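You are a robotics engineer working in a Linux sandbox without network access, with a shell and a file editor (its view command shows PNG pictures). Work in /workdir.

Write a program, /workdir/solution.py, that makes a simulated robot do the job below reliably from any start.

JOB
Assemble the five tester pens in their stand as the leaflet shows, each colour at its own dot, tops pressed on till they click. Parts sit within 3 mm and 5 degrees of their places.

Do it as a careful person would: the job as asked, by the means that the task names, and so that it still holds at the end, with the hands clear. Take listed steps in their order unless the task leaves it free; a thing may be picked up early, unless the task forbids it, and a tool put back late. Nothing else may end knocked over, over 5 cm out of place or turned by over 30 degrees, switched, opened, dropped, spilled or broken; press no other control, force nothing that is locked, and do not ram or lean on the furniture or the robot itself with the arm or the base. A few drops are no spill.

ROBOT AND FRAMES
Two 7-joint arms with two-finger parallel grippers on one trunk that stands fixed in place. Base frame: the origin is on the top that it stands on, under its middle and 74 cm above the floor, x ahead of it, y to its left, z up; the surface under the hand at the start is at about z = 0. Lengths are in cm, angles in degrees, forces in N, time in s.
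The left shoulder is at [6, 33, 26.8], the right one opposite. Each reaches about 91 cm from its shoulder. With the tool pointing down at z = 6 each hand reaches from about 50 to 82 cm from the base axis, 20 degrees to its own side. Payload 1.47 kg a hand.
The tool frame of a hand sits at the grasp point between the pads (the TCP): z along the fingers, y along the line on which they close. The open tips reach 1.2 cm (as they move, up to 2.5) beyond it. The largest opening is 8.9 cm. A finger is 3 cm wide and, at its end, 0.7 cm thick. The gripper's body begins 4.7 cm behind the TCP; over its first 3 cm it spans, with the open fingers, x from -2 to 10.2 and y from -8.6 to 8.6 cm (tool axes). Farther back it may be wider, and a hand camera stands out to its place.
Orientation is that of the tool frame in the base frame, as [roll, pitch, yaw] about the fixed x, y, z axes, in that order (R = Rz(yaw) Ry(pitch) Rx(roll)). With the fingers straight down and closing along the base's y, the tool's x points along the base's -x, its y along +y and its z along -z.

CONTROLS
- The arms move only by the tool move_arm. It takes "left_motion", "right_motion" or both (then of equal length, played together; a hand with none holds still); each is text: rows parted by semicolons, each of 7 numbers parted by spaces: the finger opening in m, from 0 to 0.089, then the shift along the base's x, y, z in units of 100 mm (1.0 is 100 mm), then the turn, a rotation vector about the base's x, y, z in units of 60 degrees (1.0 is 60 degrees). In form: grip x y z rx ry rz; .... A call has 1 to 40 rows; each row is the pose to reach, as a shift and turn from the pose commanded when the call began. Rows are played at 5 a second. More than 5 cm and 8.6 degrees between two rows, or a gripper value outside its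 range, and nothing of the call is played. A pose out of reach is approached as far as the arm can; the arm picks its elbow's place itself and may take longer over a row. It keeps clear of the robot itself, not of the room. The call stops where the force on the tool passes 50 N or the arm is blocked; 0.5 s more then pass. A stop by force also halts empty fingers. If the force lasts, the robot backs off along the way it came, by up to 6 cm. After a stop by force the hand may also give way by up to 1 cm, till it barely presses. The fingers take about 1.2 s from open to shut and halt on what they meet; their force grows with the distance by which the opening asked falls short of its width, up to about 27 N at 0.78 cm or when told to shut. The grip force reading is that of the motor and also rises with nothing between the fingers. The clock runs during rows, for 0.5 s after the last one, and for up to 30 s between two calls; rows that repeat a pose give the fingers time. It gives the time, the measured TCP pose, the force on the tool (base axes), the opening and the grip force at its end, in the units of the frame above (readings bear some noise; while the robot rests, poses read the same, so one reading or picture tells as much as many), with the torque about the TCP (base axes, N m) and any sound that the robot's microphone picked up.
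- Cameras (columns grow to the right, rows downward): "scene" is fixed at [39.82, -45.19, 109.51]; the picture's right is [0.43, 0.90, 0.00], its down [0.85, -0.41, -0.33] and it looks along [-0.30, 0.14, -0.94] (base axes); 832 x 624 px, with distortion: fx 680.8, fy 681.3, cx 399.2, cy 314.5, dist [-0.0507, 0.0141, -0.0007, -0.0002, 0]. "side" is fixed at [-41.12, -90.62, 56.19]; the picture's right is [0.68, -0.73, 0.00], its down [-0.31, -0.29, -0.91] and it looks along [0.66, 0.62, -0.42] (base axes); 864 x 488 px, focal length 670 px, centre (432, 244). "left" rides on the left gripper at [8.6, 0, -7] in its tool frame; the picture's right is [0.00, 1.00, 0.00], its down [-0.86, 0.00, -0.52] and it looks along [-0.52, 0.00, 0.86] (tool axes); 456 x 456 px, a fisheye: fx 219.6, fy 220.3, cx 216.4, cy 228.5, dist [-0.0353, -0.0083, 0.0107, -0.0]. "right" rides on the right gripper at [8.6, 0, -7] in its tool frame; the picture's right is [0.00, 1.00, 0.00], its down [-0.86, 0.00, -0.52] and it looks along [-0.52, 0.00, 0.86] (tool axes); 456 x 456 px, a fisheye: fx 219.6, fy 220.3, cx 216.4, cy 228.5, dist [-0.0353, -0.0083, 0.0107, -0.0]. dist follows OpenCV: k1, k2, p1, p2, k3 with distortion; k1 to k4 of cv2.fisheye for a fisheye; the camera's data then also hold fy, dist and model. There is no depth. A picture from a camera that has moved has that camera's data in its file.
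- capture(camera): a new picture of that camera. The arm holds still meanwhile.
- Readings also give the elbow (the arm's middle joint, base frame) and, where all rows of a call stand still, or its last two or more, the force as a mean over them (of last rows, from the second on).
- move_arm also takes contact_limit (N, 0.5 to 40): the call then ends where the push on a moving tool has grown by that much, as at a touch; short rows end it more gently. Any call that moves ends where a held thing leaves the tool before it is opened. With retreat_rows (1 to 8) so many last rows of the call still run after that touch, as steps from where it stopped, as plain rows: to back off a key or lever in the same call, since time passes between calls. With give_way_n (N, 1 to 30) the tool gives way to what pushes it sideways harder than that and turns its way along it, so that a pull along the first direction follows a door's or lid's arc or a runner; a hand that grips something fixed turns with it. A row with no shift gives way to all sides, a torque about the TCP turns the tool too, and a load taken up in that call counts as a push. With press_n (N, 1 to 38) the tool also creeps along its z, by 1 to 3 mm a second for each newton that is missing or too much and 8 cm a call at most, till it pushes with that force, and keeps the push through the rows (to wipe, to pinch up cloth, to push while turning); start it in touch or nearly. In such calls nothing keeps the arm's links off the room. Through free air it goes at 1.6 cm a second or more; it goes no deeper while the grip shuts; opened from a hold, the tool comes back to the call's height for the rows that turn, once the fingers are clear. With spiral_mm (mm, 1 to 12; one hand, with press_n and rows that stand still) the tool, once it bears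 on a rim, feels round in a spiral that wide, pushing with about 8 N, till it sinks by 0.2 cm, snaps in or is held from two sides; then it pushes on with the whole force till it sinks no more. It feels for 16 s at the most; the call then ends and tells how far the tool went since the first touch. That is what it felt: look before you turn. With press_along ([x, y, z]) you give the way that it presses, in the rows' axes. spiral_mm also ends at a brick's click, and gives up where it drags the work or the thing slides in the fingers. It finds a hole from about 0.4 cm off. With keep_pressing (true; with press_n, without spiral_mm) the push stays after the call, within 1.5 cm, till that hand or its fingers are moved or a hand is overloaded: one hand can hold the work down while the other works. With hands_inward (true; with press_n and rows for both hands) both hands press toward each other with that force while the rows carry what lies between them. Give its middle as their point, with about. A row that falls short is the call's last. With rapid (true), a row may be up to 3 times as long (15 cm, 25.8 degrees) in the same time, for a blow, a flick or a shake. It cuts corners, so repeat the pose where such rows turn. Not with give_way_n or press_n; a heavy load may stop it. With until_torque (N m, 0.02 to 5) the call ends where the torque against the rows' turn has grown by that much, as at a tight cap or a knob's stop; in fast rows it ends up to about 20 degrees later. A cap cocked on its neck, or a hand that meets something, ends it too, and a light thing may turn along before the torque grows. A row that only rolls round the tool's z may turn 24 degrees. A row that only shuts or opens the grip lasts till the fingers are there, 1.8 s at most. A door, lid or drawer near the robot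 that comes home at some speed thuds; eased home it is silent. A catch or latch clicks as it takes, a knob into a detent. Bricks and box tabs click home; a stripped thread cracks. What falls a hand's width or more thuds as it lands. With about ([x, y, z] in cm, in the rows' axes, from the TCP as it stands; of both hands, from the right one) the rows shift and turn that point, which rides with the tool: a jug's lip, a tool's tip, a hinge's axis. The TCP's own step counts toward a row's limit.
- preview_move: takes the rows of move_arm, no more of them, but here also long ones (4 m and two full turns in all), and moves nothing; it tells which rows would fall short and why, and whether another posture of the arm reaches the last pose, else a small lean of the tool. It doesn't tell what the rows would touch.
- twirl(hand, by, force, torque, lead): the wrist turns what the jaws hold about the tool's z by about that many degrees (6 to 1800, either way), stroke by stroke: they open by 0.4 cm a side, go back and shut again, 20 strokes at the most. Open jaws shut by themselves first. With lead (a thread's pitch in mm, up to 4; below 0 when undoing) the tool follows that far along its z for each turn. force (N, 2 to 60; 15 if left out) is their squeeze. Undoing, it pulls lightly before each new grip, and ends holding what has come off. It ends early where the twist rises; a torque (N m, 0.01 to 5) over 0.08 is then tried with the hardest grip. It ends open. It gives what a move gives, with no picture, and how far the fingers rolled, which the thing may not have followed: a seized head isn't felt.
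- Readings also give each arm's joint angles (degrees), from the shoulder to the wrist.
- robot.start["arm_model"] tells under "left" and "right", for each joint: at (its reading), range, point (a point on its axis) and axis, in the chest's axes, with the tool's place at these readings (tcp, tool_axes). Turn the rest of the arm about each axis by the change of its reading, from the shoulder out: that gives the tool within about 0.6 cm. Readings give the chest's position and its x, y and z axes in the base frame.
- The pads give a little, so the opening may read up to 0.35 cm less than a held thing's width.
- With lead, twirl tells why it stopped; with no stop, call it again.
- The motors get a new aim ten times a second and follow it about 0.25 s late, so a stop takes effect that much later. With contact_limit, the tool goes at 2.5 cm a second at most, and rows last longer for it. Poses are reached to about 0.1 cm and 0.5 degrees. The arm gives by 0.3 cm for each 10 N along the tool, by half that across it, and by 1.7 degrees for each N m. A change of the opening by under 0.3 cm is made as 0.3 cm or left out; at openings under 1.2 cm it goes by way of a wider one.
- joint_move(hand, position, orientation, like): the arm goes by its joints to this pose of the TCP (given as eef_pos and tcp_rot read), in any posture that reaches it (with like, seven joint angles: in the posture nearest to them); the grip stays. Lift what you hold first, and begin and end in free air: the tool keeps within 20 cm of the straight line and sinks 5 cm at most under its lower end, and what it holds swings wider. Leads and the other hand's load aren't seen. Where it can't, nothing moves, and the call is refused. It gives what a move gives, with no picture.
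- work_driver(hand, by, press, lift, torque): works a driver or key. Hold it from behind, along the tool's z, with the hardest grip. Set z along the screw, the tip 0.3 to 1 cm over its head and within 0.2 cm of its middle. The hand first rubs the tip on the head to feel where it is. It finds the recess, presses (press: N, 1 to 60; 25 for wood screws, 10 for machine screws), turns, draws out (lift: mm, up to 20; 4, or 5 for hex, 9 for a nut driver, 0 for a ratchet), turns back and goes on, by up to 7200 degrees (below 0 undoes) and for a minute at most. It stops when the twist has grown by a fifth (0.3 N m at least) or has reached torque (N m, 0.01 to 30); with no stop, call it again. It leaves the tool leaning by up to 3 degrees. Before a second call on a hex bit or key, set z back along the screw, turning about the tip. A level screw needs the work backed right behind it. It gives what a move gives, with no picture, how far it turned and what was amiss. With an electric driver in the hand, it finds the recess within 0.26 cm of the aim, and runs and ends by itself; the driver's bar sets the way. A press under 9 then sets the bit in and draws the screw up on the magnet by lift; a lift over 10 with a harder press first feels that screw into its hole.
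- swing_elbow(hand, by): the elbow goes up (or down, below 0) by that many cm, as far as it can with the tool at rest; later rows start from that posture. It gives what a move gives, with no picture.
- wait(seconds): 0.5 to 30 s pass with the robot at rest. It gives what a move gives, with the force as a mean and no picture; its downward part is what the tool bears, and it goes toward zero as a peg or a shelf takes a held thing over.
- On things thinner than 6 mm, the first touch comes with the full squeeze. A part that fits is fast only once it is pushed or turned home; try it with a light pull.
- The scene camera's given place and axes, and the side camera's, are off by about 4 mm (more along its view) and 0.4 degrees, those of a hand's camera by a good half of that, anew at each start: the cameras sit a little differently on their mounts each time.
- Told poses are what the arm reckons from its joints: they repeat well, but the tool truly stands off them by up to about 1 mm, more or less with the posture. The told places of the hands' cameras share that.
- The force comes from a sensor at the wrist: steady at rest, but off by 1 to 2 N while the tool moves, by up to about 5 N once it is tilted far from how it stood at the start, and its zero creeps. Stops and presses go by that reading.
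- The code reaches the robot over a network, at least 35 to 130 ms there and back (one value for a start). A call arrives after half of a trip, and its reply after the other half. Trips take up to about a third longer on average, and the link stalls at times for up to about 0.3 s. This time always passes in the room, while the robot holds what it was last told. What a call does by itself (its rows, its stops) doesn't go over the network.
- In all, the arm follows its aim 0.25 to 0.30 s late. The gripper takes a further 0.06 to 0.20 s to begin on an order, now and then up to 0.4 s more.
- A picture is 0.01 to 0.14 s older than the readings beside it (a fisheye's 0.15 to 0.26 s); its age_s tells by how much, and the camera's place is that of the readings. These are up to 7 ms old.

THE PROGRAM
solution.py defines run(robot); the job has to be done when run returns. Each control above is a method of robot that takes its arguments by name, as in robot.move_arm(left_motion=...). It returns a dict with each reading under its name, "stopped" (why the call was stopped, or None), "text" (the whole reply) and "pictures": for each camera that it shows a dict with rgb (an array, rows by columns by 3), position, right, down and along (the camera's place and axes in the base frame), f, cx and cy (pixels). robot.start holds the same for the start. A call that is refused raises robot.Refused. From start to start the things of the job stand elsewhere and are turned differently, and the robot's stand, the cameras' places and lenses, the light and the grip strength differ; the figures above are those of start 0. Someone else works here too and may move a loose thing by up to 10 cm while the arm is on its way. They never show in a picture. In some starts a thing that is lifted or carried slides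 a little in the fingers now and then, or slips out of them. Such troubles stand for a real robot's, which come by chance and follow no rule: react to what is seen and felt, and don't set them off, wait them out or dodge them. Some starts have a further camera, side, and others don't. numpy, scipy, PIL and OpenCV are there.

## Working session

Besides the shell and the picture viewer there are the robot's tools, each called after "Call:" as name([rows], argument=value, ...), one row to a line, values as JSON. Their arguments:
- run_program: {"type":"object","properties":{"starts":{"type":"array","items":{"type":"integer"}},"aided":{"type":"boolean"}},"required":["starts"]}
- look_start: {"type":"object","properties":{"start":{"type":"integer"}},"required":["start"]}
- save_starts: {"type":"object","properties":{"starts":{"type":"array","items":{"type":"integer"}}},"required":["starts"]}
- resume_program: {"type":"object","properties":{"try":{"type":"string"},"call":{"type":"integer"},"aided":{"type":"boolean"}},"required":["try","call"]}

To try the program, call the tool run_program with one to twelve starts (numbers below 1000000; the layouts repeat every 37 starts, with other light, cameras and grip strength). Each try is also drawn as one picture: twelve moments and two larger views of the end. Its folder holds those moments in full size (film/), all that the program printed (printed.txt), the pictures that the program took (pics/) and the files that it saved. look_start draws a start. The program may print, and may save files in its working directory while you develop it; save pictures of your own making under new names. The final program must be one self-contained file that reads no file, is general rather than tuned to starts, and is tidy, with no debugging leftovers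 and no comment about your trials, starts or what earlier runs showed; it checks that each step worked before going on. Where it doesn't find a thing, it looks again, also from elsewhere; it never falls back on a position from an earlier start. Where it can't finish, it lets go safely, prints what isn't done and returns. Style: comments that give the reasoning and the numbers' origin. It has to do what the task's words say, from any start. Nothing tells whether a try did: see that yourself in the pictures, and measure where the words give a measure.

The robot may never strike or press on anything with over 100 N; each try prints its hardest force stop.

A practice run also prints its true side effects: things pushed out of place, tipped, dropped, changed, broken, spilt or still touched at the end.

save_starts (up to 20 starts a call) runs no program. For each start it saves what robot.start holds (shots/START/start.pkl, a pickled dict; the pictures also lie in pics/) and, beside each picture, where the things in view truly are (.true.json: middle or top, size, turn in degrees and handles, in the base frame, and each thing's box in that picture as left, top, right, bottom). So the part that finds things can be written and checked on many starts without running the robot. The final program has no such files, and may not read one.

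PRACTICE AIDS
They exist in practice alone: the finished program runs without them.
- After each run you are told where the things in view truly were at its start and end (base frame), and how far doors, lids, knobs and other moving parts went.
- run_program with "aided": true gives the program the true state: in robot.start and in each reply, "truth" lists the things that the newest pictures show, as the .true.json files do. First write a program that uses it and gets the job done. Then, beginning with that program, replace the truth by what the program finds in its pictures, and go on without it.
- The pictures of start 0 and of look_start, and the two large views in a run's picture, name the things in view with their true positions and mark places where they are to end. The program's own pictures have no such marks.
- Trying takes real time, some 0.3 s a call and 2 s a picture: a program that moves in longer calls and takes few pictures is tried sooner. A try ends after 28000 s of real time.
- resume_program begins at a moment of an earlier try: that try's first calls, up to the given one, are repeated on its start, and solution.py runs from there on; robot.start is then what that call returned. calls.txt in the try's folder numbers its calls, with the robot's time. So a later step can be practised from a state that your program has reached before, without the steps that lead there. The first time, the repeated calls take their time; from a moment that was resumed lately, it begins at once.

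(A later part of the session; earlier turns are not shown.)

```bash
cd /workdir && for f in runs/0[456]*/printed.txt; do if grep -q "NO SNAP" $f && ! grep -q DROP $f; then echo "== $f"; grep -A2 "NO SNAP" $f | grep -v "^--" | cut -c1-100 | head -8; fi; done | head -90; grep -c "" /dev/null; grep -h -A8 "#1030 \|#1106 " runs/070_start584/all.txt | cut -c1-110
```

```text
== runs/040_start5/printed.txt
  #176 NO SNAP ('barrel', 'orange') 1.79
  #186 seat barrel black 2 [-0.07 -0.1  -0.07] true [ 0.13 -0.04 -0.05]
  #186 seat barrel blue 2 [-0.   -0.01 -0.29] true [-0.07  0.06 -0.05]
== runs/046_start122/printed.txt
  #184 NO SNAP ('barrel', 'black') 1.74
  #185 push_home barrel green
  #191 NO SNAP ('barrel', 'black') 1.74
  #204 seat barrel black 3 [-0.02 -0.02  0.65] true [ 0.02  0.23 -0.08]
  #204 seat barrel green 3 [-0.04 -0.01  0.68] true [ 0.21 -0.07 -0.08]
  #209 NO SNAP ('barrel', 'black') 1.74
  #210 push_home barrel green
  #218 NO SNAP ('barrel', 'black') 1.74
== runs/047_start131/printed.txt
  #612 NO SNAP ('top', 'blue') 0.79*
  #625 push_home top blue
  #633 straighten top blue
== runs/047_start143/printed.txt
  #833 NO SNAP ('top', 'blue') -0.02* -0.00* -0.01* -0.01* 0.80*
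  #840 LEANS blue top [-28.96  -2.16 -13.74] tilt 90
  #847 seat top blue 3 None true [-28.96  -2.16 -13.74]
== runs/048_start123/printed.txt
  #472 NO SNAP ('top', 'black') 0.87*
  #479 LEANS black top [  2.03  26.22 -12.8 ] tilt 90
  #487 seat top black 3 None true [  2.03  26.22 -12.8 ]
== runs/058_start254/printed.txt
  #534 NO SNAP ('top', 'red') 0.67*
Setback: the red top found no way in
  #534 move l [24.8, 7.37, 15.23] F [2.1, -2.4, 6.1] w 1.24 []
  #759 NO SNAP ('top', 'black') -0.03* -0.01* -0.03* -0.02* 0.64*
Setback: the black top found no way in
  #759 move l [23.98, 15.85, 15.13] F [3.0, -3.2, 7.3] w 1.24 []
== runs/065_start440/printed.txt
  #588 NO SNAP ('top', 'green') 0.60*
  #602 push_home top green
  #612 straighten top green
0
  #1030 move l [29.55, 8.39, 15.05] F [-1.5, -0.2, -1.6] w 1.24 ['stopped in row 15 (left hand): the force on 
  #1031 move l [29.64, 8.33, 14.69] F [-1.5, 0.1, 13.8] w 1.24 [] press f [58.2, 6.0, 24.8, 144.0, -61.5, 84.5
  #1032 move l [29.63, 8.3, 14.12] F [-1.9, -0.5, 15.4] w 1.24 [] press f [58.3, 7.2, 24.8, 143.8, -61.9, 84.4
  #1033 move l [29.56, 8.35, 14.17] F [-0.3, -2.8, -0.9] w 1.24 [] press f [58.0, 6.1, 24.8, 144.3, -61.5, 83.
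  #1034 move l [29.57, 8.46, 14.15] F [-1.1, 0.3, -1.5] w 2.16 [] set_opening let_go [58.0, 6.5, 24.7, 144.0, 
  #1035 move l [29.6, 8.47, 21.13] F [-0.8, 0.4, -1.4] w 2.16 [] let_go fit [57.7, -5.8, 25.4, 143.8, -56.8, 8
  #1036 join l [30.27, 8.33, 23.85] F [-0.8, 0.0, -1.5] w 2.16 [] <genexpr> travel [69.2, -16.6, 7.9, 143.8, -
  #1037 join l [30.15, 7.43, 24.93] F [-1.2, 0.3, -1.3] w 2.16 [] <genexpr> travel [83.8, -26.8, -13.0, 143.7,
  #1038 join l [29.11, 5.41, 24.13] F [-1.1, 0.0, -0.7] w 2.16 [] <genexpr> travel [98.5, -36.0, -34.1, 143.5,
--
  #1106 move l [29.5, 8.6, 15.09] F [-1.0, 0.4, -0.3] w 1.24 ['stopped in row 16 (left hand): the force on the
  #1107 move l [29.56, 8.43, 15.01] F [-0.9, 0.9, 14.9] w 1.24 [] press f [67.1, -4.9, 12.9, 150.5, -61.5, 72.
  #1108 move l [29.47, 8.29, 14.59] F [-1.7, 0.1, 16.0] w 1.24 [] press f [67.1, -3.9, 13.0, 150.3, -61.8, 72.
  #1109 move l [29.48, 8.5, 14.62] F [-2.1, -0.3, 4.4] w 1.24 [] press f [66.9, -4.8, 12.8, 150.8, -61.4, 71.8
  #1110 move l [29.47, 8.5, 14.63] F [-0.9, 0.5, -1.2] w 2.16 [] set_opening let_go [66.9, -4.8, 12.9, 150.8, 
  #1111 move l [29.46, 8.66, 21.46] F [-1.0, 0.7, -1.8] w 2.16 [] let_go fit [67.3, -16.1, 13.2, 149.6, -56.2,
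  #1112 join l [29.08, 5.38, 24.11] F [-1.2, 0.2, -0.9] w 2.16 [] <genexpr> travel [79.6, -31.1, -18.9, 144.7,
  #1115 join l [34.55, 9.25, 23.09] F [-0.9, 0.1, -0.7] w 2.16 [] <genexpr> travel [88.1, -38.8, -52.5, 141.7,
  #1118 join l [33.0, 4.26, 24.0] F [-0.8, 0.7, -1.2] w 2.16 [] <genexpr> travel [75.1, -6.8, -23.8, 120.3, -8
```

```bash
cd /workdir && ls && wc -l src/*.py && diff -r src src_068
```

```text
__pycache__
a.txt
aid.py
b.txt
build.sh
cal.pkl
chk.py
data.py
dbg.py
dir.pkl
e1.py
e2.py
e3.py
e4.py
e5.py
e6.py
ed.py
exp.py
exp_collect.py
final_a.py
fix.pkl
inj.py
inj2.py
job0.py
k0.py
kin0.py
lib0.py
o0.pkl
o0.txt
o1.pkl
o1.txt
off.py
pics
res.sh
res2.sh
runs
saved.py
shots
solution.py
src
src_026
src_039
src_044
src_047
src_050
src_054
src_058
src_063
src_068
st.py
start0
t1.py
t10.py
t100.py
t101.py
t102.py
t103.py
t104.py
t105.py
t106.py
t107.py
t108.py
t109.py
t11.py
t110.py
t111.py
t12.py
t13.py
t14.py
t15.py
t16.py
t17.py
t18.py
t19.py
t2.py
t20.py
t21.py
t22.py
t23.py
t24.py
t25.py
t26.py
t27.py
t28.py
t29.py
t3.py
t30.py
t31.py
t32.py
t33.py
t34.py
t35.py
t4.py
t40.py
t41.py
t42.py
t43.py
t44.py
t45.py
t46.py
t47.py
t48.py
t49.py
t5.py
t50.py
t51.py
t52.py
t53.py
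t54.py
t55.py
t56.py
t57.py
t6.py
t60.py
t61.py
t62.py
t63.py
t7.py
t70.py
t71.py
t72.py
t73.py
t74.py
t75.py
t76.py
t77.py
t8.py
t80.py
t81.py
t82.py
t83.py
t84.py
t85.py
t86.py
t87.py
t9.py
t90.py
t91.py
t92.py
t93.py
t94.py
t95.py
truth.py
tw.py
up.py
v
    18 src/00_head.py
   102 src/10_geometry.py
   133 src/20_body.py
   218 src/30_motion.py
    50 src/40_parts.py
   105 src/45_kit.py
   190 src/50_holds.py
   407 src/60_seeing.py
   287 src/70_bench.py
   256 src/80_handling.py
   254 src/85_job.py
     9 src/90_run.py
  2029 total
diff -r src/40_parts.py src_068/40_parts.py
19,20c19
<     upright = property(lambda self: abs(self.axis[2]) > 0.9)
<     upended = property(lambda self: self.axis[2] < -0.9)
---
>     upright = property(lambda self: self.axis[2] > 0.9)
diff -r src/45_kit.py src_068/45_kit.py
91c91
<         return not part.upright or abs(part.centre[2] - part.length / 2 - self.floor(part.centre)) < 0.2
---
>         return not part.upright or abs(part.tip[2] - self.floor(part.tip)) < 0.2
diff -r src/60_seeing.py src_068/60_seeing.py
51,52c51
<         darkest = rgb.min(2) + 1e-6
<         seen['spot'] = ramp(darkest / cv2.dilate(cv2.blur(darkest, (3, 3)), np.ones((17, 17))), 0.85, 0.45)
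---
>         seen['spot'] = ramp(rgb.min(2) / cv2.dilate(cv2.blur(rgb.min(2), (3, 3)), np.ones((17, 17))), 0.85, 0.45)
87c86
<         return unit(np.concatenate([unit(flat) * np.sin(angle), np.cos(angle)], -1) @ self.axes.T)
---
>         return np.concatenate([unit(flat) * np.sin(angle), np.cos(angle)], -1) @ self.axes.T
362,363c361,362
<     also have landed on either end on the board or the table, which is rare and so has to fit better by 0.1."""
<     if not kit.loose(part):
---
>     also have landed on end on the board or the table, which is rare and so has to fit better by 0.1."""
>     if part.upright:
372,373c371,372
<     part = max(fits, key=lambda found: found[0])[1]
<     floor = kit.floor(part.centre)
---
>     score, part = max(fits, key=lambda found: found[0])
>     doubt, floor = clutter(views, part, kit), kit.floor(part.centre)
375,379c374,377
<         for height, axis in ((floor, UP), (floor + part.length, -UP)):
<             fit = fit_part(views, part.placed([*part.centre[:2], height], axis), solids, (1, 1, 0, 0, 0, 0))
<             fits.append((likeness(views, fit, solids) or 0, fit))
<     score, best = max(fits, key=lambda found: found[0] - 0.1 * found[1].upright)
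<     return score - clutter(views, part, kit), best
---
>         fit = fit_part(views, part.placed([*part.centre[:2], floor], UP), solids, (1, 1, 0, 0, 0, 0))
>         fits.append(((likeness(views, fit, solids) or 0) - 0.1, fit))
>         score, part = max(fits, key=lambda found: found[0])
>     return score - doubt, part
diff -r src/70_bench.py src_068/70_bench.py
162c162
<                 if not any(score > (SURELY_FOUND if self.kit.loose(part) else FOUND) for score, part in own):
---
>                 if not any(score > (FOUND if part.upright else SURELY_FOUND) for score, part in own):
215,217c215,216
<             seen = self.parts.get(key)
<             if seen and seen.upright == part.upright and np.linalg.norm(seen.centre - part.centre) < 3:
<                 if self.setbacks[key] >= 1 and not seen.upright:
---
>             if key in self.parts and np.linalg.norm(self.parts[key].centre - part.centre) < 3:
>                 if self.setbacks[key] >= 1 and not self.parts[key].upright:
diff -r src/85_job.py src_068/85_job.py
209,212c209
<         # A top that stands on its white end has to lie before it can be taken, and any push lays it over.
<         upended = [key for key in todo if self.parts[key].upended]
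<         for step, keys in ((pad_sweep, upended), (edge_sweep, upended),
<                            (any_fit, [key for key in ready if key not in awkward]), (sure_fit, ready),
---
>         for step, keys in ((any_fit, [key for key in ready if key not in awkward]), (sure_fit, ready),
```

```bash
cd /workdir && cat src/00_head.py src/40_parts.py src/45_kit.py src/60_seeing.py
```

```text
"""Assembles five tester pens in their stand: all barrels, then all refills, then all tops, each colour at its dot.

Everything is found with the hand cameras, which are first calibrated on the stand's holes and dots; parts are matched
as coloured cylinders. Models of the arms and fingers give each part a hold from which the same hand can stand it in
its place, and one that lies in a corner is first lifted or pushed into the open. Openings are found by feel, tops are
pressed until their click is heard, and the pens are then looked over and stood straight. After a step that fails the
hands are cleared, the part is looked for again and another hold is tried.

Lengths are in cm, angles in degrees and forces in N, in the base frame unless said otherwise.
"""
import collections
import functools
import itertools

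import cv2
import numpy as np
from scipy.optimize import least_squares
from scipy.spatial.transform import Rotation
# ---------------------------------------------------------------- the parts

COLOURS = ('black', 'blue', 'red', 'green', 'orange')
# Each part as cylinders (from, to, radius) along its axis, counted from the end that points down in the pen.
# The last one is white or clear, the others have the pen's colour. All sizes are measured in rectified pictures.
SHAPES = {'barrel': ((0, 1.0, 0.35), (1.0, 2.0, 0.48), (2.0, 5.7, 0.62), (5.7, 11.8, 0.58)),
          'refill': ((0.6, 9.0, 0.23), (9.0, 10.5, 0.3)),
          'top': ((0, 0.8, 0.4), (0.8, 2.8, 0.65), (2.8, 3.6, 0.43))}


class Part:
    def __init__(self, kind, colour, tip, axis):
        self.kind, self.colour, self.tip, self.axis = kind, colour, np.asarray(tip, float), unit(axis)
        self.length, self.radius = SHAPES[kind][-1][1], max(r for _, _, r in SHAPES[kind])

    key = property(lambda self: (self.kind, self.colour))
    name = property(lambda self: '%s %s' % (self.colour, self.kind))
    centre = property(lambda self: self.at(self.length / 2))
    upright = property(lambda self: abs(self.axis[2]) > 0.9)
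    upended = property(lambda self: self.axis[2] < -0.9)

    def at(self, along):
        return self.tip + np.multiply.outer(along, self.axis)

    def placed(self, tip, axis):
        return Part(self.kind, self.colour, tip, axis)

    def in_tool(self, position, R):
        return self.placed((self.tip - position) @ R, self.axis @ R)

    def in_room(self, position, R):
        return self.placed(position + R @ self.tip, R @ self.axis)

    def moved(self, change, pivot, axes=np.eye(3)):
        """Shifted, and turned about the pivot, by six figures (cm and degrees) in the given axes."""
        R = Rotation.from_rotvec(axes @ change[3:], degrees=True).as_matrix()
        return self.placed(pivot + R @ (self.tip - pivot) + axes @ change[:3], R @ self.axis)

    def solids(self):
        return [Rod(self.at(a), self.at(b), r) for a, b, r in SHAPES[self.kind]]

    def outline(self):
        """Points round a lying part as it is seen from above, counted from its middle."""
        aside = unit(np.cross(UP, self.axis))
        return np.array([self.at(s) + k * r * aside for a, b, r in SHAPES[self.kind] for s in np.linspace(a, b, 5)
                         for k in (-1, 1)]) - self.centre

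    def balls(self):
        along = np.linspace(0.3, self.length - 0.3, int(self.length) + 2)
        return np.column_stack([self.at(along), np.full(len(along), self.radius + 0.1)])
# ---------------------------------------------------------------- the kit

# The stand, from the middle of its top: five holes and, 2.8 cm beside them, five coloured dots.
ROW = np.arange(2, -3, -1) * 4.2
HOLES, DOTS = (np.array([(x, y, 0) for y in ROW]) for x in (0.8, -2.0))
DISCS, DISC_RADIUS = np.vstack([HOLES, DOTS]), 0.67
STAND = np.array([7.0, 23.0, 5.0])
# The board, from the middle of its top, with the wooden pieces on it (middle, size): the tops' rack, the refills'
# block and the barrels' two rails.
BOARD = np.array([18.0, 77.0, 0.9])
WOOD = (((-4.25, -26, 0.8), (3.5, 21, 1.6)), ((3.75, -26, 2.1), (3.5, 21, 4.2)),
        ((-3.0, 26, 0.8), (1.2, 21, 1.6)), ((3.5, 26, 0.8), (1.2, 21, 1.6)))
# Where the middle one of five parts is kept on the board: its tip and its axis.
KEPT = {'barrel': ((-5.8, 26, 1.8), (1, 0, 0)), 'refill': ((3.75, -26, 0.4), UP), 'top': ((-4.25, -26, 0.8), UP)}
# Height over the stand's top of each fitted part's tip, and of the rim that it goes through.
SEAT = {'barrel': -4.4, 'refill': -4.3, 'top': 6.6}
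RIM = {'barrel': 0.0, 'refill': 7.4, 'top': 7.4}


class Surroundings:
    """What may stand around the free zones: nothing steeper than 2 in 1, nor higher than the leaflet (27 cm)."""

    def __init__(self, *zones):
        self.zones = [Rod([6, y, -200], [6, y, 200], 16) for y in (-33, 33)] + list(zones)

    def outside(self, points):
        return np.min([zone.distance(points) for zone in self.zones], 0)

    def distance(self, points):
        return np.maximum(points[..., 2] - 27, (points[..., 2] - 2 * self.outside(points)) / np.sqrt(5))

    def admit(self, point):
        """Where a part is seen lying in the open, there is room for the fingers too."""
        if self.outside(point) > -3:
            self.zones.append(Rod(point - 200 * UP, point + 200 * UP, 4))


def wall(direction, distance):
    """Everything beyond that distance along a level direction."""
    return Box(np.multiply(direction, distance + 100), tool_axes(UP, direction), [200, 600, 600])


def room_around(board):
    """The arms stay low only over the board and toward the robot, as the leaflet stands 1.5 cm behind it and other
    work beside it. They also keep from the wall behind the table, and go 25 cm beyond its left end at the most."""
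    x, y, _ = board.origin
    return [Surroundings(board.box([-39.7, 0, 0], [100, 99, 400])), wall([1, 0, 0], x + 36), wall([0, 1, 0], y + 85)]


class Kit:
    """Where the board and the stand are. `order` names the colour of each dot."""

    def __init__(self, board, stand, order):
        self.board, self.stand, self.order = board, stand, order

    table = property(lambda self: Box((self.board.origin[2] - BOARD[2] - 5) * UP, np.eye(3), [400, 400, 10]))
    plate = property(lambda self: self.board.box(-BOARD[2] / 2 * UP, BOARD))
    holder = property(lambda self: self.stand.box(-STAND[2] / 2 * UP, STAND))
    wood = property(lambda self: [self.board.box(*piece) for piece in WOOD])
    walls = property(lambda self: [self.holder] + self.wood)
    solids = property(lambda self: [self.table, self.plate] + self.walls)

    def hole(self, colour):
        return self.stand.at(HOLES[self.order.index(colour)])

    def fitted(self, kind, colour):
        return Part(kind, colour, self.hole(colour) + SEAT[kind] * UP, UP)

    def slots(self, kind, colour):
        tip, axis = KEPT[kind]
        return [Part(kind, colour, self.board.at(np.add(tip, [0, y, 0])), self.board.axes @ axis) for y in ROW]

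    def spots(self):
        """Flat places to lay a part on: on the table at the board's ends and on the robot's side, and between the
        emptied rails."""
        ends = (-11, 42.5), (-3, 42.5), (1, 46.5), (5, 42.5)
        spots = self.board.at(np.array([(x, side * y, 0) for x, y in ends for side in (-1, 1)]
                                       + [(-13.5, y, 0) for y in range(-32, 33, 16)] + [(0.25, 22, 0), (0.25, 30, 0)]))
        return spots[clearance(FEET + MAST, spots[:, None], 0) > 8]

    def floor(self, points):
        """The height of what a lying part rests on at these points; on the rails that is their notches."""
        height = np.full(points.shape[:-1], self.board.origin[2] - BOARD[2])
        for box, notch in zip([self.plate] + self.walls, (0, 0, 0, 0, 0.4, 0.4)):
            over = (np.abs((points - box.centre) @ box.axes) < box.half)[..., :2].all(-1)
            height = np.where(over, np.maximum(height, box.centre[2] + box.half[2] - notch), height)
        return height

    def loose(self, part):
        """Whether the part lies or stands about, rather than in a hole or on a pen."""
        return not part.upright or abs(part.centre[2] - part.length / 2 - self.floor(part.centre)) < 0.2

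    def lying(self, kind, colour, middle, yaw):
        """The part as it comes to rest there: at the slope that brings its middle lowest."""
        part = Part(kind, colour, middle, heading(yaw))
        along, radius = np.array([(s, r) for a, b, r in SHAPES[kind] for s in np.linspace(a + 0.15, b - 0.15, 7)]).T
        along -= part.length / 2
        slopes = np.radians(np.arange(-30, 31))[:, None]
        # A step too high to lean on is a wall, and the part's end only seems to be over it.
        floor, level = self.floor(part.at(along)), self.floor(part.tip)
        floor[floor > level + 0.3 * part.length] = level
        heights = (floor + radius * np.cos(slopes) - along * np.sin(slopes)).max(1)
        best = np.argmin(heights + 0.02 * np.abs(slopes[:, 0]))
        axis = part.axis * np.cos(slopes[best]) + UP * np.sin(slopes[best])
        return part.placed([*middle[:2], heights[best]] - axis * part.length / 2, axis)
# ---------------------------------------------------------------- pictures

# What each refill takes from the red, green and blue behind it.
INKS = ((0.86, 0.9, 1), (1, 0.86, 0.26), (0.39, 0.9, 1), (1, 0.62, 0.97), (0.12, 0.54, 1))


def gripper_outline(position, R, opening):
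    """Boxes that cover what the gripper hides from its own camera."""
    tip, boxes = finger_reach(opening), [((-1, 0, -9.2), (6.6, 12, 10))]
    for side in (-1, 1):
        boxes += [((0, side * (opening / 2 + 0.7), tip - 2.2), (3.2, 1.5, 4.6)),
                  ((0, side * (opening / 2 + 2.2), tip - 6.0), (3.4, 4.6, 4.6))]
    return [Box(position + R @ centre, R, size) for centre, size in boxes]


class View:
    """A hand camera's picture. `mount` corrects the told camera by a shift and a turn in its own axes,
    and `white` is the colour that the stand has in this camera."""

    def __init__(self, picture, gripper, mount, white):
        self.picture, self.gripper, self.white = picture, gripper, white
        told = np.column_stack([picture[name] for name in ('right', 'down', 'along')])
        self.place = picture['position'] + told @ mount[:3]
        self.axes = told @ Rotation.from_rotvec(mount[3:], degrees=True).as_matrix()

    def retuned(self, mount, white):
        return View(self.picture, self.gripper, mount, white)

    def rgb(self):
        """With the colour cast taken out, and scaled so that the usual brightness is 1."""
        rgb = self.picture['rgb'] / self.white
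        return (rgb / np.median(rgb[40:280, 100:340, 1])).astype(np.float32)

    def evidence(self):
        """For each colour a picture from 0 to 1. In log(red / green) and log(blue / green) the parts lie at: red
        (1.0, 0), orange (0.6, -0.6), green (-0.5, -0.5), blue (-0.3, 0.5); wood is at (0.26, -0.34) at most."""
        rgb = self.rgb
        red, blue = (np.log((rgb[..., k] + 0.05) / (rgb[..., 1] + 0.05)) for k in (0, 2))
        seen = {'red': ramp(np.minimum(red, red + blue), 0.25, 0.6),
                'green': ramp(np.minimum(-red, -blue), 0.1, 0.32),
                'blue': ramp(np.minimum(blue - red, 2 * blue), 0.2, 0.6)}
        seen['orange'] = ramp(np.minimum(red, -blue), 0.32, 0.46) * ramp(rgb[..., 0], 0.4, 0.6) * (1 - seen['red'])
        plain = 1 - np.max(list(seen.values()), 0)
        around = self.background(31)
        seen['black'] = plain * ramp(rgb.max(2) / np.clip(around.max(2), 0.8, 1.1), 0.72, 0.45)
        seen['white'] = plain * ramp(rgb.min(2) / around.min(2), 1.1, 1.35)
        seen['wood'] = (red - blue) / 0.4
        # Each of the five colours, and a hole, is dark in at least one channel.
        darkest = rgb.min(2) + 1e-6
        seen['spot'] = ramp(darkest / cv2.dilate(cv2.blur(darkest, (3, 3)), np.ones((17, 17))), 0.85, 0.45)
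        return seen

    def inks(self):
        """The same for refills, which are so thin that what lies behind shows through: they are told by how much
        of that they take away in each channel."""
        taken = 1 - self.rgb / self.background(19)
        fits = np.exp((unit(taken) @ unit(INKS).T - 1) / 0.01) + 1e-30
        shares = fits / fits.sum(2, keepdims=True) * ramp(taken.max(2, keepdims=True), 0.15, 0.45)
        return dict(zip(COLOURS, np.moveaxis(shares, 2, 0).astype(np.float32).copy()))

    def background(self, size):
        return cv2.medianBlur(np.clip(self.rgb * 100, 1, 255).astype(np.uint8), size) / np.float32(100)

    def showing(self, colour, part=None):
        """A lying refill is lit from above, and so shows its own colour too."""
        if not part or part.kind != 'refill':
            return self.evidence[colour]
        return self.inks[colour] if part.upright else np.maximum(self.inks[colour], self.evidence[colour])

    def project(self, points):
        lens, ray = self.picture, (points - self.place) @ self.axes
        across = np.hypot(ray[..., 0], ray[..., 1]) + 1e-9
        angle = np.arctan2(across, ray[..., 2])
        bent = angle * np.polyval([*lens['dist'][::-1], 1], angle ** 2)
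        # The told centre counts from the corner of the first pixel, arrays from its middle.
        return ray[..., :2] * (bent / across)[..., None] * [lens['f'], lens['fy']] + [lens['cx'], lens['cy']] - 0.5

    def rays(self, pixels):
        lens = self.picture
        flat = (pixels + 0.5 - [lens['cx'], lens['cy']]) / [lens['f'], lens['fy']]
        angle = bent = np.linalg.norm(flat, axis=-1, keepdims=True)
        for _ in range(4):
            angle = bent / np.polyval([*lens['dist'][::-1], 1], angle ** 2)
        return unit(np.concatenate([unit(flat) * np.sin(angle), np.cos(angle)], -1) @ self.axes.T)

    def sample(self, image, points):
        pixels = self.project(points).astype(np.float32)
        flat = pixels.reshape(-1, pixels.shape[-2], 2)
        return cv2.remap(image, flat, None, cv2.INTER_LINEAR).reshape(pixels.shape[:-1] + image.shape[2:])

    def sees(self, points, solids=()):
        """The lens is good out to 54 degrees from its axis."""
        rays = unit(points - self.place)
        visible = rays @ self.axes[:, 2] > np.cos(np.radians(54))
        for solid in [*self.gripper, *solids]:
            toward = solid.centre - self.place
            near = visible & (np.maximum(rays @ toward, 0) ** 2 > toward @ toward - solid.bound ** 2)
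            if near.any():
                visible[near] = ~solid.hides(points[near], self.place)
        return visible


def chart(views, colour, points, solids=(), unseen=0.0, part=None):
    """The evidence for a colour at these points, from all views that see them; near ones count most."""
    total, weights = np.full(points.shape[:-1], unseen * 1e-12), np.full(points.shape[:-1], 1e-12)
    for view in views:
        weight = view.sees(points, solids) / np.sum((points - view.place) ** 2, -1) ** 2
< truncated lines 284-314 >
...lace(around, 0).grid(reach + 12, reach + 12, 0.2)
    image = chart(views, 'spot', points, unseen=0.4)
    score, point, yaw = matches(image, points, 0.2, 24, stand_pattern, np.arange(0, 360, 3))[0]
    if score < 0.4:
        return None
    # Turned half round, the pattern nearly fits again; the dots are the row that has colours.
    both = [Place(point, yaw), Place(Place(point, yaw).at(HOLES[2] + DOTS[2]), yaw + 180)]
    return max(both, key=lambda stand: dot_colours(views, stand)[:, 1:].sum())


def dot_colours(views, stand):
    """How much each dot looks like each colour."""
    points = np.array([Place(dot, 0).grid(0.3, 0.3, 0.15) for dot in stand.at(DOTS)])
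    return np.column_stack([chart(views, colour, points).mean((1, 2)) for colour in COLOURS])


def disc_pixels(view, stand, solids):
    """The middles of the holes and dots that show plainly near where they should: {number: pixel}."""
    found = {}
    for number, centre in enumerate(stand.at(DISCS)):
        for _ in range(4):
            points = Place(centre, 0).grid(1.3, 1.3, 0.1)
            rgb, apart = view.sample(view.rgb, points), np.linalg.norm(points - centre, axis=-1)
            ground = np.median(rgb[(apart > 1.05) & (apart < 1.3)], 0)
            contrast = ground - np.median(rgb[apart < 0.5], 0) + 1e-6
            share = ramp((ground - rgb) @ contrast / (contrast @ contrast), 0.25, 0.75) * (apart < 1.15) + 1e-9
            centre = np.tensordot(share, points, 2) / share.sum()
        radius = np.sqrt(share.sum() / np.pi) * 0.1
        if (abs(radius - DISC_RADIUS) < 0.12 and (contrast > 0.4 * ground).any()
                and view.sees(points[apart < 1.0], solids).all()):
            found[number] = view.project(centre)
    return found


def disc_errors(views, pixels, stand):
    """In units of 0.2 px, which is how well a disc's middle is found."""
    return np.concatenate([(view.project(stand.at(DISCS[k])) - pixel) / 0.2
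                           for view, found in zip(views, pixels) for k, pixel in found.items()])


def calibrate(views, stand):
    """The camera's mount and the stand's place that fit views from several sides, or None.
    The mount is expected within 0.3 cm and 0.3 degrees of what is told."""
    pixels = []
    for view in views:
        rough = find_stand([view], stand.origin, 3)
        pixels.append(disc_pixels(view, rough, ()) if rough and rough.axes[:, 0] @ stand.axes[:, 0] > 0 else {})
    if sum(len(found) >= 7 for found in pixels) < 3:
        return None

    def errors(x):
        mounted = [view.retuned(x[:6], view.white) for view in views]
        return np.append(disc_errors(mounted, pixels, stand.moved(x[6:])), x[:6] / 0.3)

    fit = least_squares(errors, np.zeros(10), loss='soft_l1', f_scale=2)
    return (fit.x[:6], stand.moved(fit.x[6:])) if np.median(np.abs(fit.fun)) < 2 else None


def stand_white(views, stand):
    points = stand.grid(3, 11, 0.3)
    return np.median(np.vstack([view.sample(view.picture['rgb'], points)[view.sees(points)] for view in views]), 0)


def locate_stand(view, kit, rough, solids):
    """The stand's exact place near a rough one, from one calibrated view. None unless three discs show there,
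    two of them dots of the right colours."""
    pixels = rough and disc_pixels(view, rough, solids)
    if not pixels or len(pixels) < 3:
        return None
    fit = least_squares(lambda x: disc_errors([view], [pixels], rough.moved(np.insert(x, 2, 0))), np.zeros(3),
                        loss='soft_l1', f_scale=2)
    stand = rough.moved(np.insert(fit.x, 2, 0))
    colours = dot_colours([view], stand)[range(5), [COLOURS.index(colour) for colour in kit.order]]
    return stand if np.count_nonzero(colours > 0.4) >= 2 and np.median(np.abs(fit.fun)) < 4 else None


def board_pattern(points):
    outside = Box([0, 0, 0], np.eye(3), BOARD).distance(points)
    wood = clearance([Box([x, y, 0], np.eye(3), size) for (x, y, _), size in WOOD], points[..., None, :], 0)
    return (outside > 0.5) & (outside < 1.5) | (wood < -0.3), (outside < -0.3) & (wood > 1)


def find_board(views, stand):
    """The board's rough place, or None: a grey plate on a wooden table, with wooden pieces on it."""
    points = Place(stand.origin - (STAND[2] - 1) * UP, 0).grid(55, 55, 0.4)
    image = np.clip(chart(views, 'wood', points, unseen=0.5), 0, 1)
    score, point, yaw = matches(image, points, 0.4, 82, board_pattern, np.arange(0, 360, 2))[0]
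    return Place(point - UP, yaw) if score > 0.5 else None


def refine_board(views, kit):
    """Moves the board's model onto the edges between wood and grey. Only edges whose side face is turned away
    from the camera are used, as those are true outlines."""
    for reach in (1.2, 0.8, 0.5, 0.5):
        rows, offsets = [], []
        for box in [kit.plate] + kit.wood:
            for k, sign in itertools.product((0, 1), (-1, 1)):
                normal, half = sign * box.axes[:, k], box.half[1 - k] - 0.3
                edge = (box.centre + box.half[2] * UP + box.half[k] * normal
                        + np.outer(np.linspace(-half, half, int(half) + 4), box.axes[:, 1 - k]))
                across = edge[:, None] + np.outer(np.linspace(-reach, reach, 15), normal) + 0.02 * UP
                for view in views:
                    wood = view.sample(view.evidence['wood'], across)
                    inner, outer = wood[:, :3].mean(1), wood[:, -3:].mean(1)
                    good = ((np.abs(inner - outer) > 0.6) & view.sees(across, kit.solids).all(1)
                            & (unit(view.place - edge) @ normal < 0.05))
                    # Edges count less from afar, where a pixel and the arm's own errors are larger.
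                    weight = 20 / np.linalg.norm(edge[good] - view.place, axis=1)
                    inside = ramp(wood[good], outer[good, None], inner[good, None]).mean(1)
                    swing = np.radians(np.cross(edge[good] - kit.board.origin, normal)[:, 2])
                    rows.append(weight[:, None] * np.column_stack([np.tile(normal[:2], (len(swing), 1)), swing]))
                    offsets.append(weight * (inside - 0.5) * 2 * reach * 15 / 14)
        rows, offsets = np.vstack(rows), np.concatenate(offsets)
        fit = least_squares(lambda x: np.append(rows @ x - offsets, 0.2 * x), np.zeros(3), loss='soft_l1', f_scale=0.1)
        kit.board = kit.board.moved(np.insert(fit.x, 2, 0))
    return np.count_nonzero(np.abs(fit.fun) < 0.15)


def best_board(views, kit, guesses):
    """The number of edge points that bear the best fit out, and the kit with that board. Only the few short edges
    tell its place along its length, and only from within 1.1 cm, so each guess is also tried farther along."""
    kits = [Kit(Place(guess.at(np.array([0, y, 0])), guess.yaw), kit.stand, kit.order)
            for guess in guesses for y in np.arange(-2, 3) * 1.5]
    return max(((refine_board(views, kit), kit) for kit in kits), key=lambda fit: fit[0])


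# ---------------------------------------------------------------- finding parts

# Scores (see settle) of parts that are there run from 0.55 up, and lie near 0.9 in the open. Holes stay below 0.45;
# a shaded face of the wood can reach 0.7 in a single slanting view.
FOUND, SURELY_FOUND = 0.48, 0.75


def silhouette(part, eye, rays, start, blur):
    """How far the part, from `start` along it, covers each ray with its colour and with its white end."""
    cos, toward = rays @ part.axis, part.tip - eye
    sin = np.sqrt(np.maximum(1 - cos ** 2, 1e-6))
    aside = np.abs(rays @ np.cross(part.axis, toward)) / sin
    along = (rays @ toward * cos - part.axis @ toward) / sin
    covers = []
    for a, b, radius in SHAPES[part.kind]:
        bulge = np.abs(cos) * np.sqrt(np.maximum(radius ** 2 - aside ** 2, 0))
        inside = np.minimum(radius - aside, bulge + np.minimum(along - max(a, start) * sin, b * sin - along))
        covers.append(ramp(inside, -blur, blur) * (b > start))
    white, coloured = covers.pop(), np.max(covers, 0)
    return (np.where(cos < 0, np.minimum(coloured, 1 - white), coloured),
            np.where(cos < 0, white, np.minimum(white, 1 - coloured)))


class Window:
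    """The pixels of a view around a part that nothing hides."""

    def __init__(self, view, part, solids, margin):
        self.view = view
        along = np.linspace(0, part.length, int(3 * part.length))
        free = along[clearance(solids, part.at(along)[:, None], 0) > 0] if part.upright else along
        self.start = free[0] if len(free) else 0.0
        spine = part.at(along[along >= self.start])
        distance = np.linalg.norm(spine - view.place, axis=1)
        self.pixel = distance.mean() / view.picture['f']
        mask, pixels = np.zeros(view.rgb.shape[:2], np.uint8), view.project(spine).round().astype(int)
        for pixel, far in zip(pixels, distance):
            cv2.circle(mask, pixel.tolist(), int((part.radius + margin) * view.picture['f'] / max(far, 5)) + 1, 1, -1)
        rays = view.rays(np.column_stack([columns, rows]))
        depth = distance[np.argmax(rays @ unit(spine - view.place).T, 1)] - 2 * part.radius
        keep = view.sees(view.place + rays * depth[:, None], solids)
        self.rays, self.shown = rays[keep], keep.sum() / max(len(keep), 1)
        self.colour = view.showing(part.colour, part)[rows, columns][keep]
        self.white = view.evidence['white'][rows, columns][keep]

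    def cover(self, part, blur=0.0):
        return silhouette(part, self.view.place, self.rays, self.start, max(blur, self.pixel))


def windows(views, part, solids, margin):
    """Of the views that show a fair share of the part, the three that show it best."""
    found = [Window(view, part, solids, margin) for view in views if view.sees(part.at([0, part.length / 2])).any()]
    return sorted((w for w in found if w.shown > 0.35), key=lambda w: w.pixel / w.shown)[:3]


def likeness(views, part, solids):
    """How well the pictures bear the part out: the overlap (0 to 1) of its outline with its colour, plus up to
    a quarter for a white end that is white. None where no picture shows the place."""
    sums = np.zeros(4)
    for window in windows(views, part, solids, 0.5):
        coloured, white = window.cover(part)
        sums += [np.minimum(coloured, window.colour).sum(), np.maximum(coloured, window.colour).sum(),
                 white @ window.white, white.sum()]
    return sums[0] / sums[1] + 0.25 * sums[2] / (sums[3] + 1) if sums[1] > 10 else None


def fit_part(views, part, solids, spread, axes=np.eye(3)):
    """Moves the part's outline onto its colour. `spread` is how far it may be off, as three shifts and three turns
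    in the given axes (0 where it can't). Neighbouring pixels err together, so each is given little weight."""
    spread, first = np.asarray(spread, float), part
    free, x = np.diag(spread)[spread > 0], np.zeros(np.count_nonzero(spread))
    for margin, blur in ((0.9, 0.4), (0.5, 0.0)):
        near = windows(views, part, solids, margin)

        def errors(x):
            moved = first.moved(x @ free, first.centre, axes)
            return np.concatenate([x] + [(w.cover(moved, blur)[0] - w.colour) * 0.5 for w in near])

        x = least_squares(errors, x, xtol=1e-3, ftol=1e-3, max_nfev=15).x
        part = first.moved(x @ free, first.centre, axes)
    return part


def clutter(views, part, kit):
    """What to take off a lying part's score, as folds, print and other things may look much like it: the share of
    the ground round it that is neither the board nor bare table, or a fifth among the stand's dots."""
    ground = Place(part.centre - part.radius * UP, bearing(part.axis)).grid(part.length / 2 + 2, 2.5, 0.25)
    table = ramp(chart(views, 'wood', ground, unseen=1), 0.4, 0.7)
    bare = np.maximum(table, kit.plate.distance(ground * [1, 1, 0]) < 0.6)
    beside = clearance(part.solids(), ground[..., None, :], 0) > 0.5
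    return 0.2 if part.centre[2] > kit.stand.origin[2] else 1 - bare[beside].mean()


def settle(views, part, kit, solids):
    """Fits a part that stands or lies, and gives its score with it. A lying one is tried both ways round. A top may
    also have landed on either end on the board or the table, which is rare and so has to fit better by 0.1."""
    if not kit.loose(part):
        part = fit_part(views, part, solids, (0.12, 0.12, 0, 0, 0, 0))
        return likeness(views, part, solids) or 0, part
    fits, coloured = [], (SHAPES[part.kind][0][0] + SHAPES[part.kind][-1][0]) / 2
    for fit in (part, kit.lying(*part.key, part.at(2 * coloured - part.length / 2), bearing(-part.axis))):
        for _ in range(2):
            fit = fit_part(views, fit, solids, (1, 1, 0, 0, 0, 20))
            fit = kit.lying(*part.key, fit.centre, bearing(fit.axis))
        fits.append((likeness(views, fit, solids) or 0, fit))
    part = max(fits, key=lambda found: found[0])[1]
    floor = kit.floor(part.centre)
    if part.kind == 'top' and floor < kit.board.origin[2] + 0.1:
        for height, axis in ((floor, UP), (floor + part.length, -UP)):
            fit = fit_part(views, part.placed([*part.centre[:2], height], axis), solids, (1, 1, 0, 0, 0, 0))
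            fits.append((likeness(views, fit, solids) or 0, fit))
    score, best = max(fits, key=lambda found: found[0] - 0.1 * found[1].upright)
    return score - clutter(views, part, kit), best


def propped(views, part, solids):
    """The part as it lies on top of others, if views from both sides plainly put it higher; else as it is."""
    fits = [fit_part(views, part.placed(part.tip + rise * UP, part.axis), solids, (1, 0.3, 0.3, 3, 15, 0),
                     tool_axes(part.axis, UP)) for rise in (0.6, 1.2, 1.8)]
    scores = [likeness(views, fit, solids) or 0 for fit in fits]
    best = fits[np.argmax(scores)]
    plain = max(scores) > max(FOUND, (likeness(views, part, solids) or 0) + 0.1)
    return best if plain and best.centre[2] > part.centre[2] + 0.5 else part


def lying_guesses(views, kind, colour, kit):
    """Where the colour forms a bar of the part's size on the board or the table."""
    part = Part(kind, colour, [0, 0, 0], [1, 0, 0])
    begins, ends = SHAPES[kind][0][0], SHAPES[kind][-1][0]
    ahead = np.array([view.place + 0.3 * view.place[2] * view.axes[:, 2] for view in views])
    points = Place((ahead.max(0) + ahead.min(0)) / 2, 0).grid(*np.ptp(ahead, axis=0)[:2] / 2 + 20, 0.15)
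    points[..., 2] = kit.floor(points) + part.radius + 0.05
    image = chart(views, colour, points, kit.walls, part=part)

    def bar(own):
        outside = np.maximum(np.abs(own[..., 0]) - (ends - begins) / 2, np.abs(own[..., 1]) - part.radius)
        return outside < 0, (outside > 0.15) & (outside < 0.7)

    found = matches(image, points, 0.15, ends + 1.6, bar, np.arange(0, 180, 5 if ends > 5 else 12), 5)
    return [kit.lying(kind, colour, point + heading(yaw) * (part.length - begins - ends) / 2, yaw)
            for score, point, yaw in found if score > 0.2]
```

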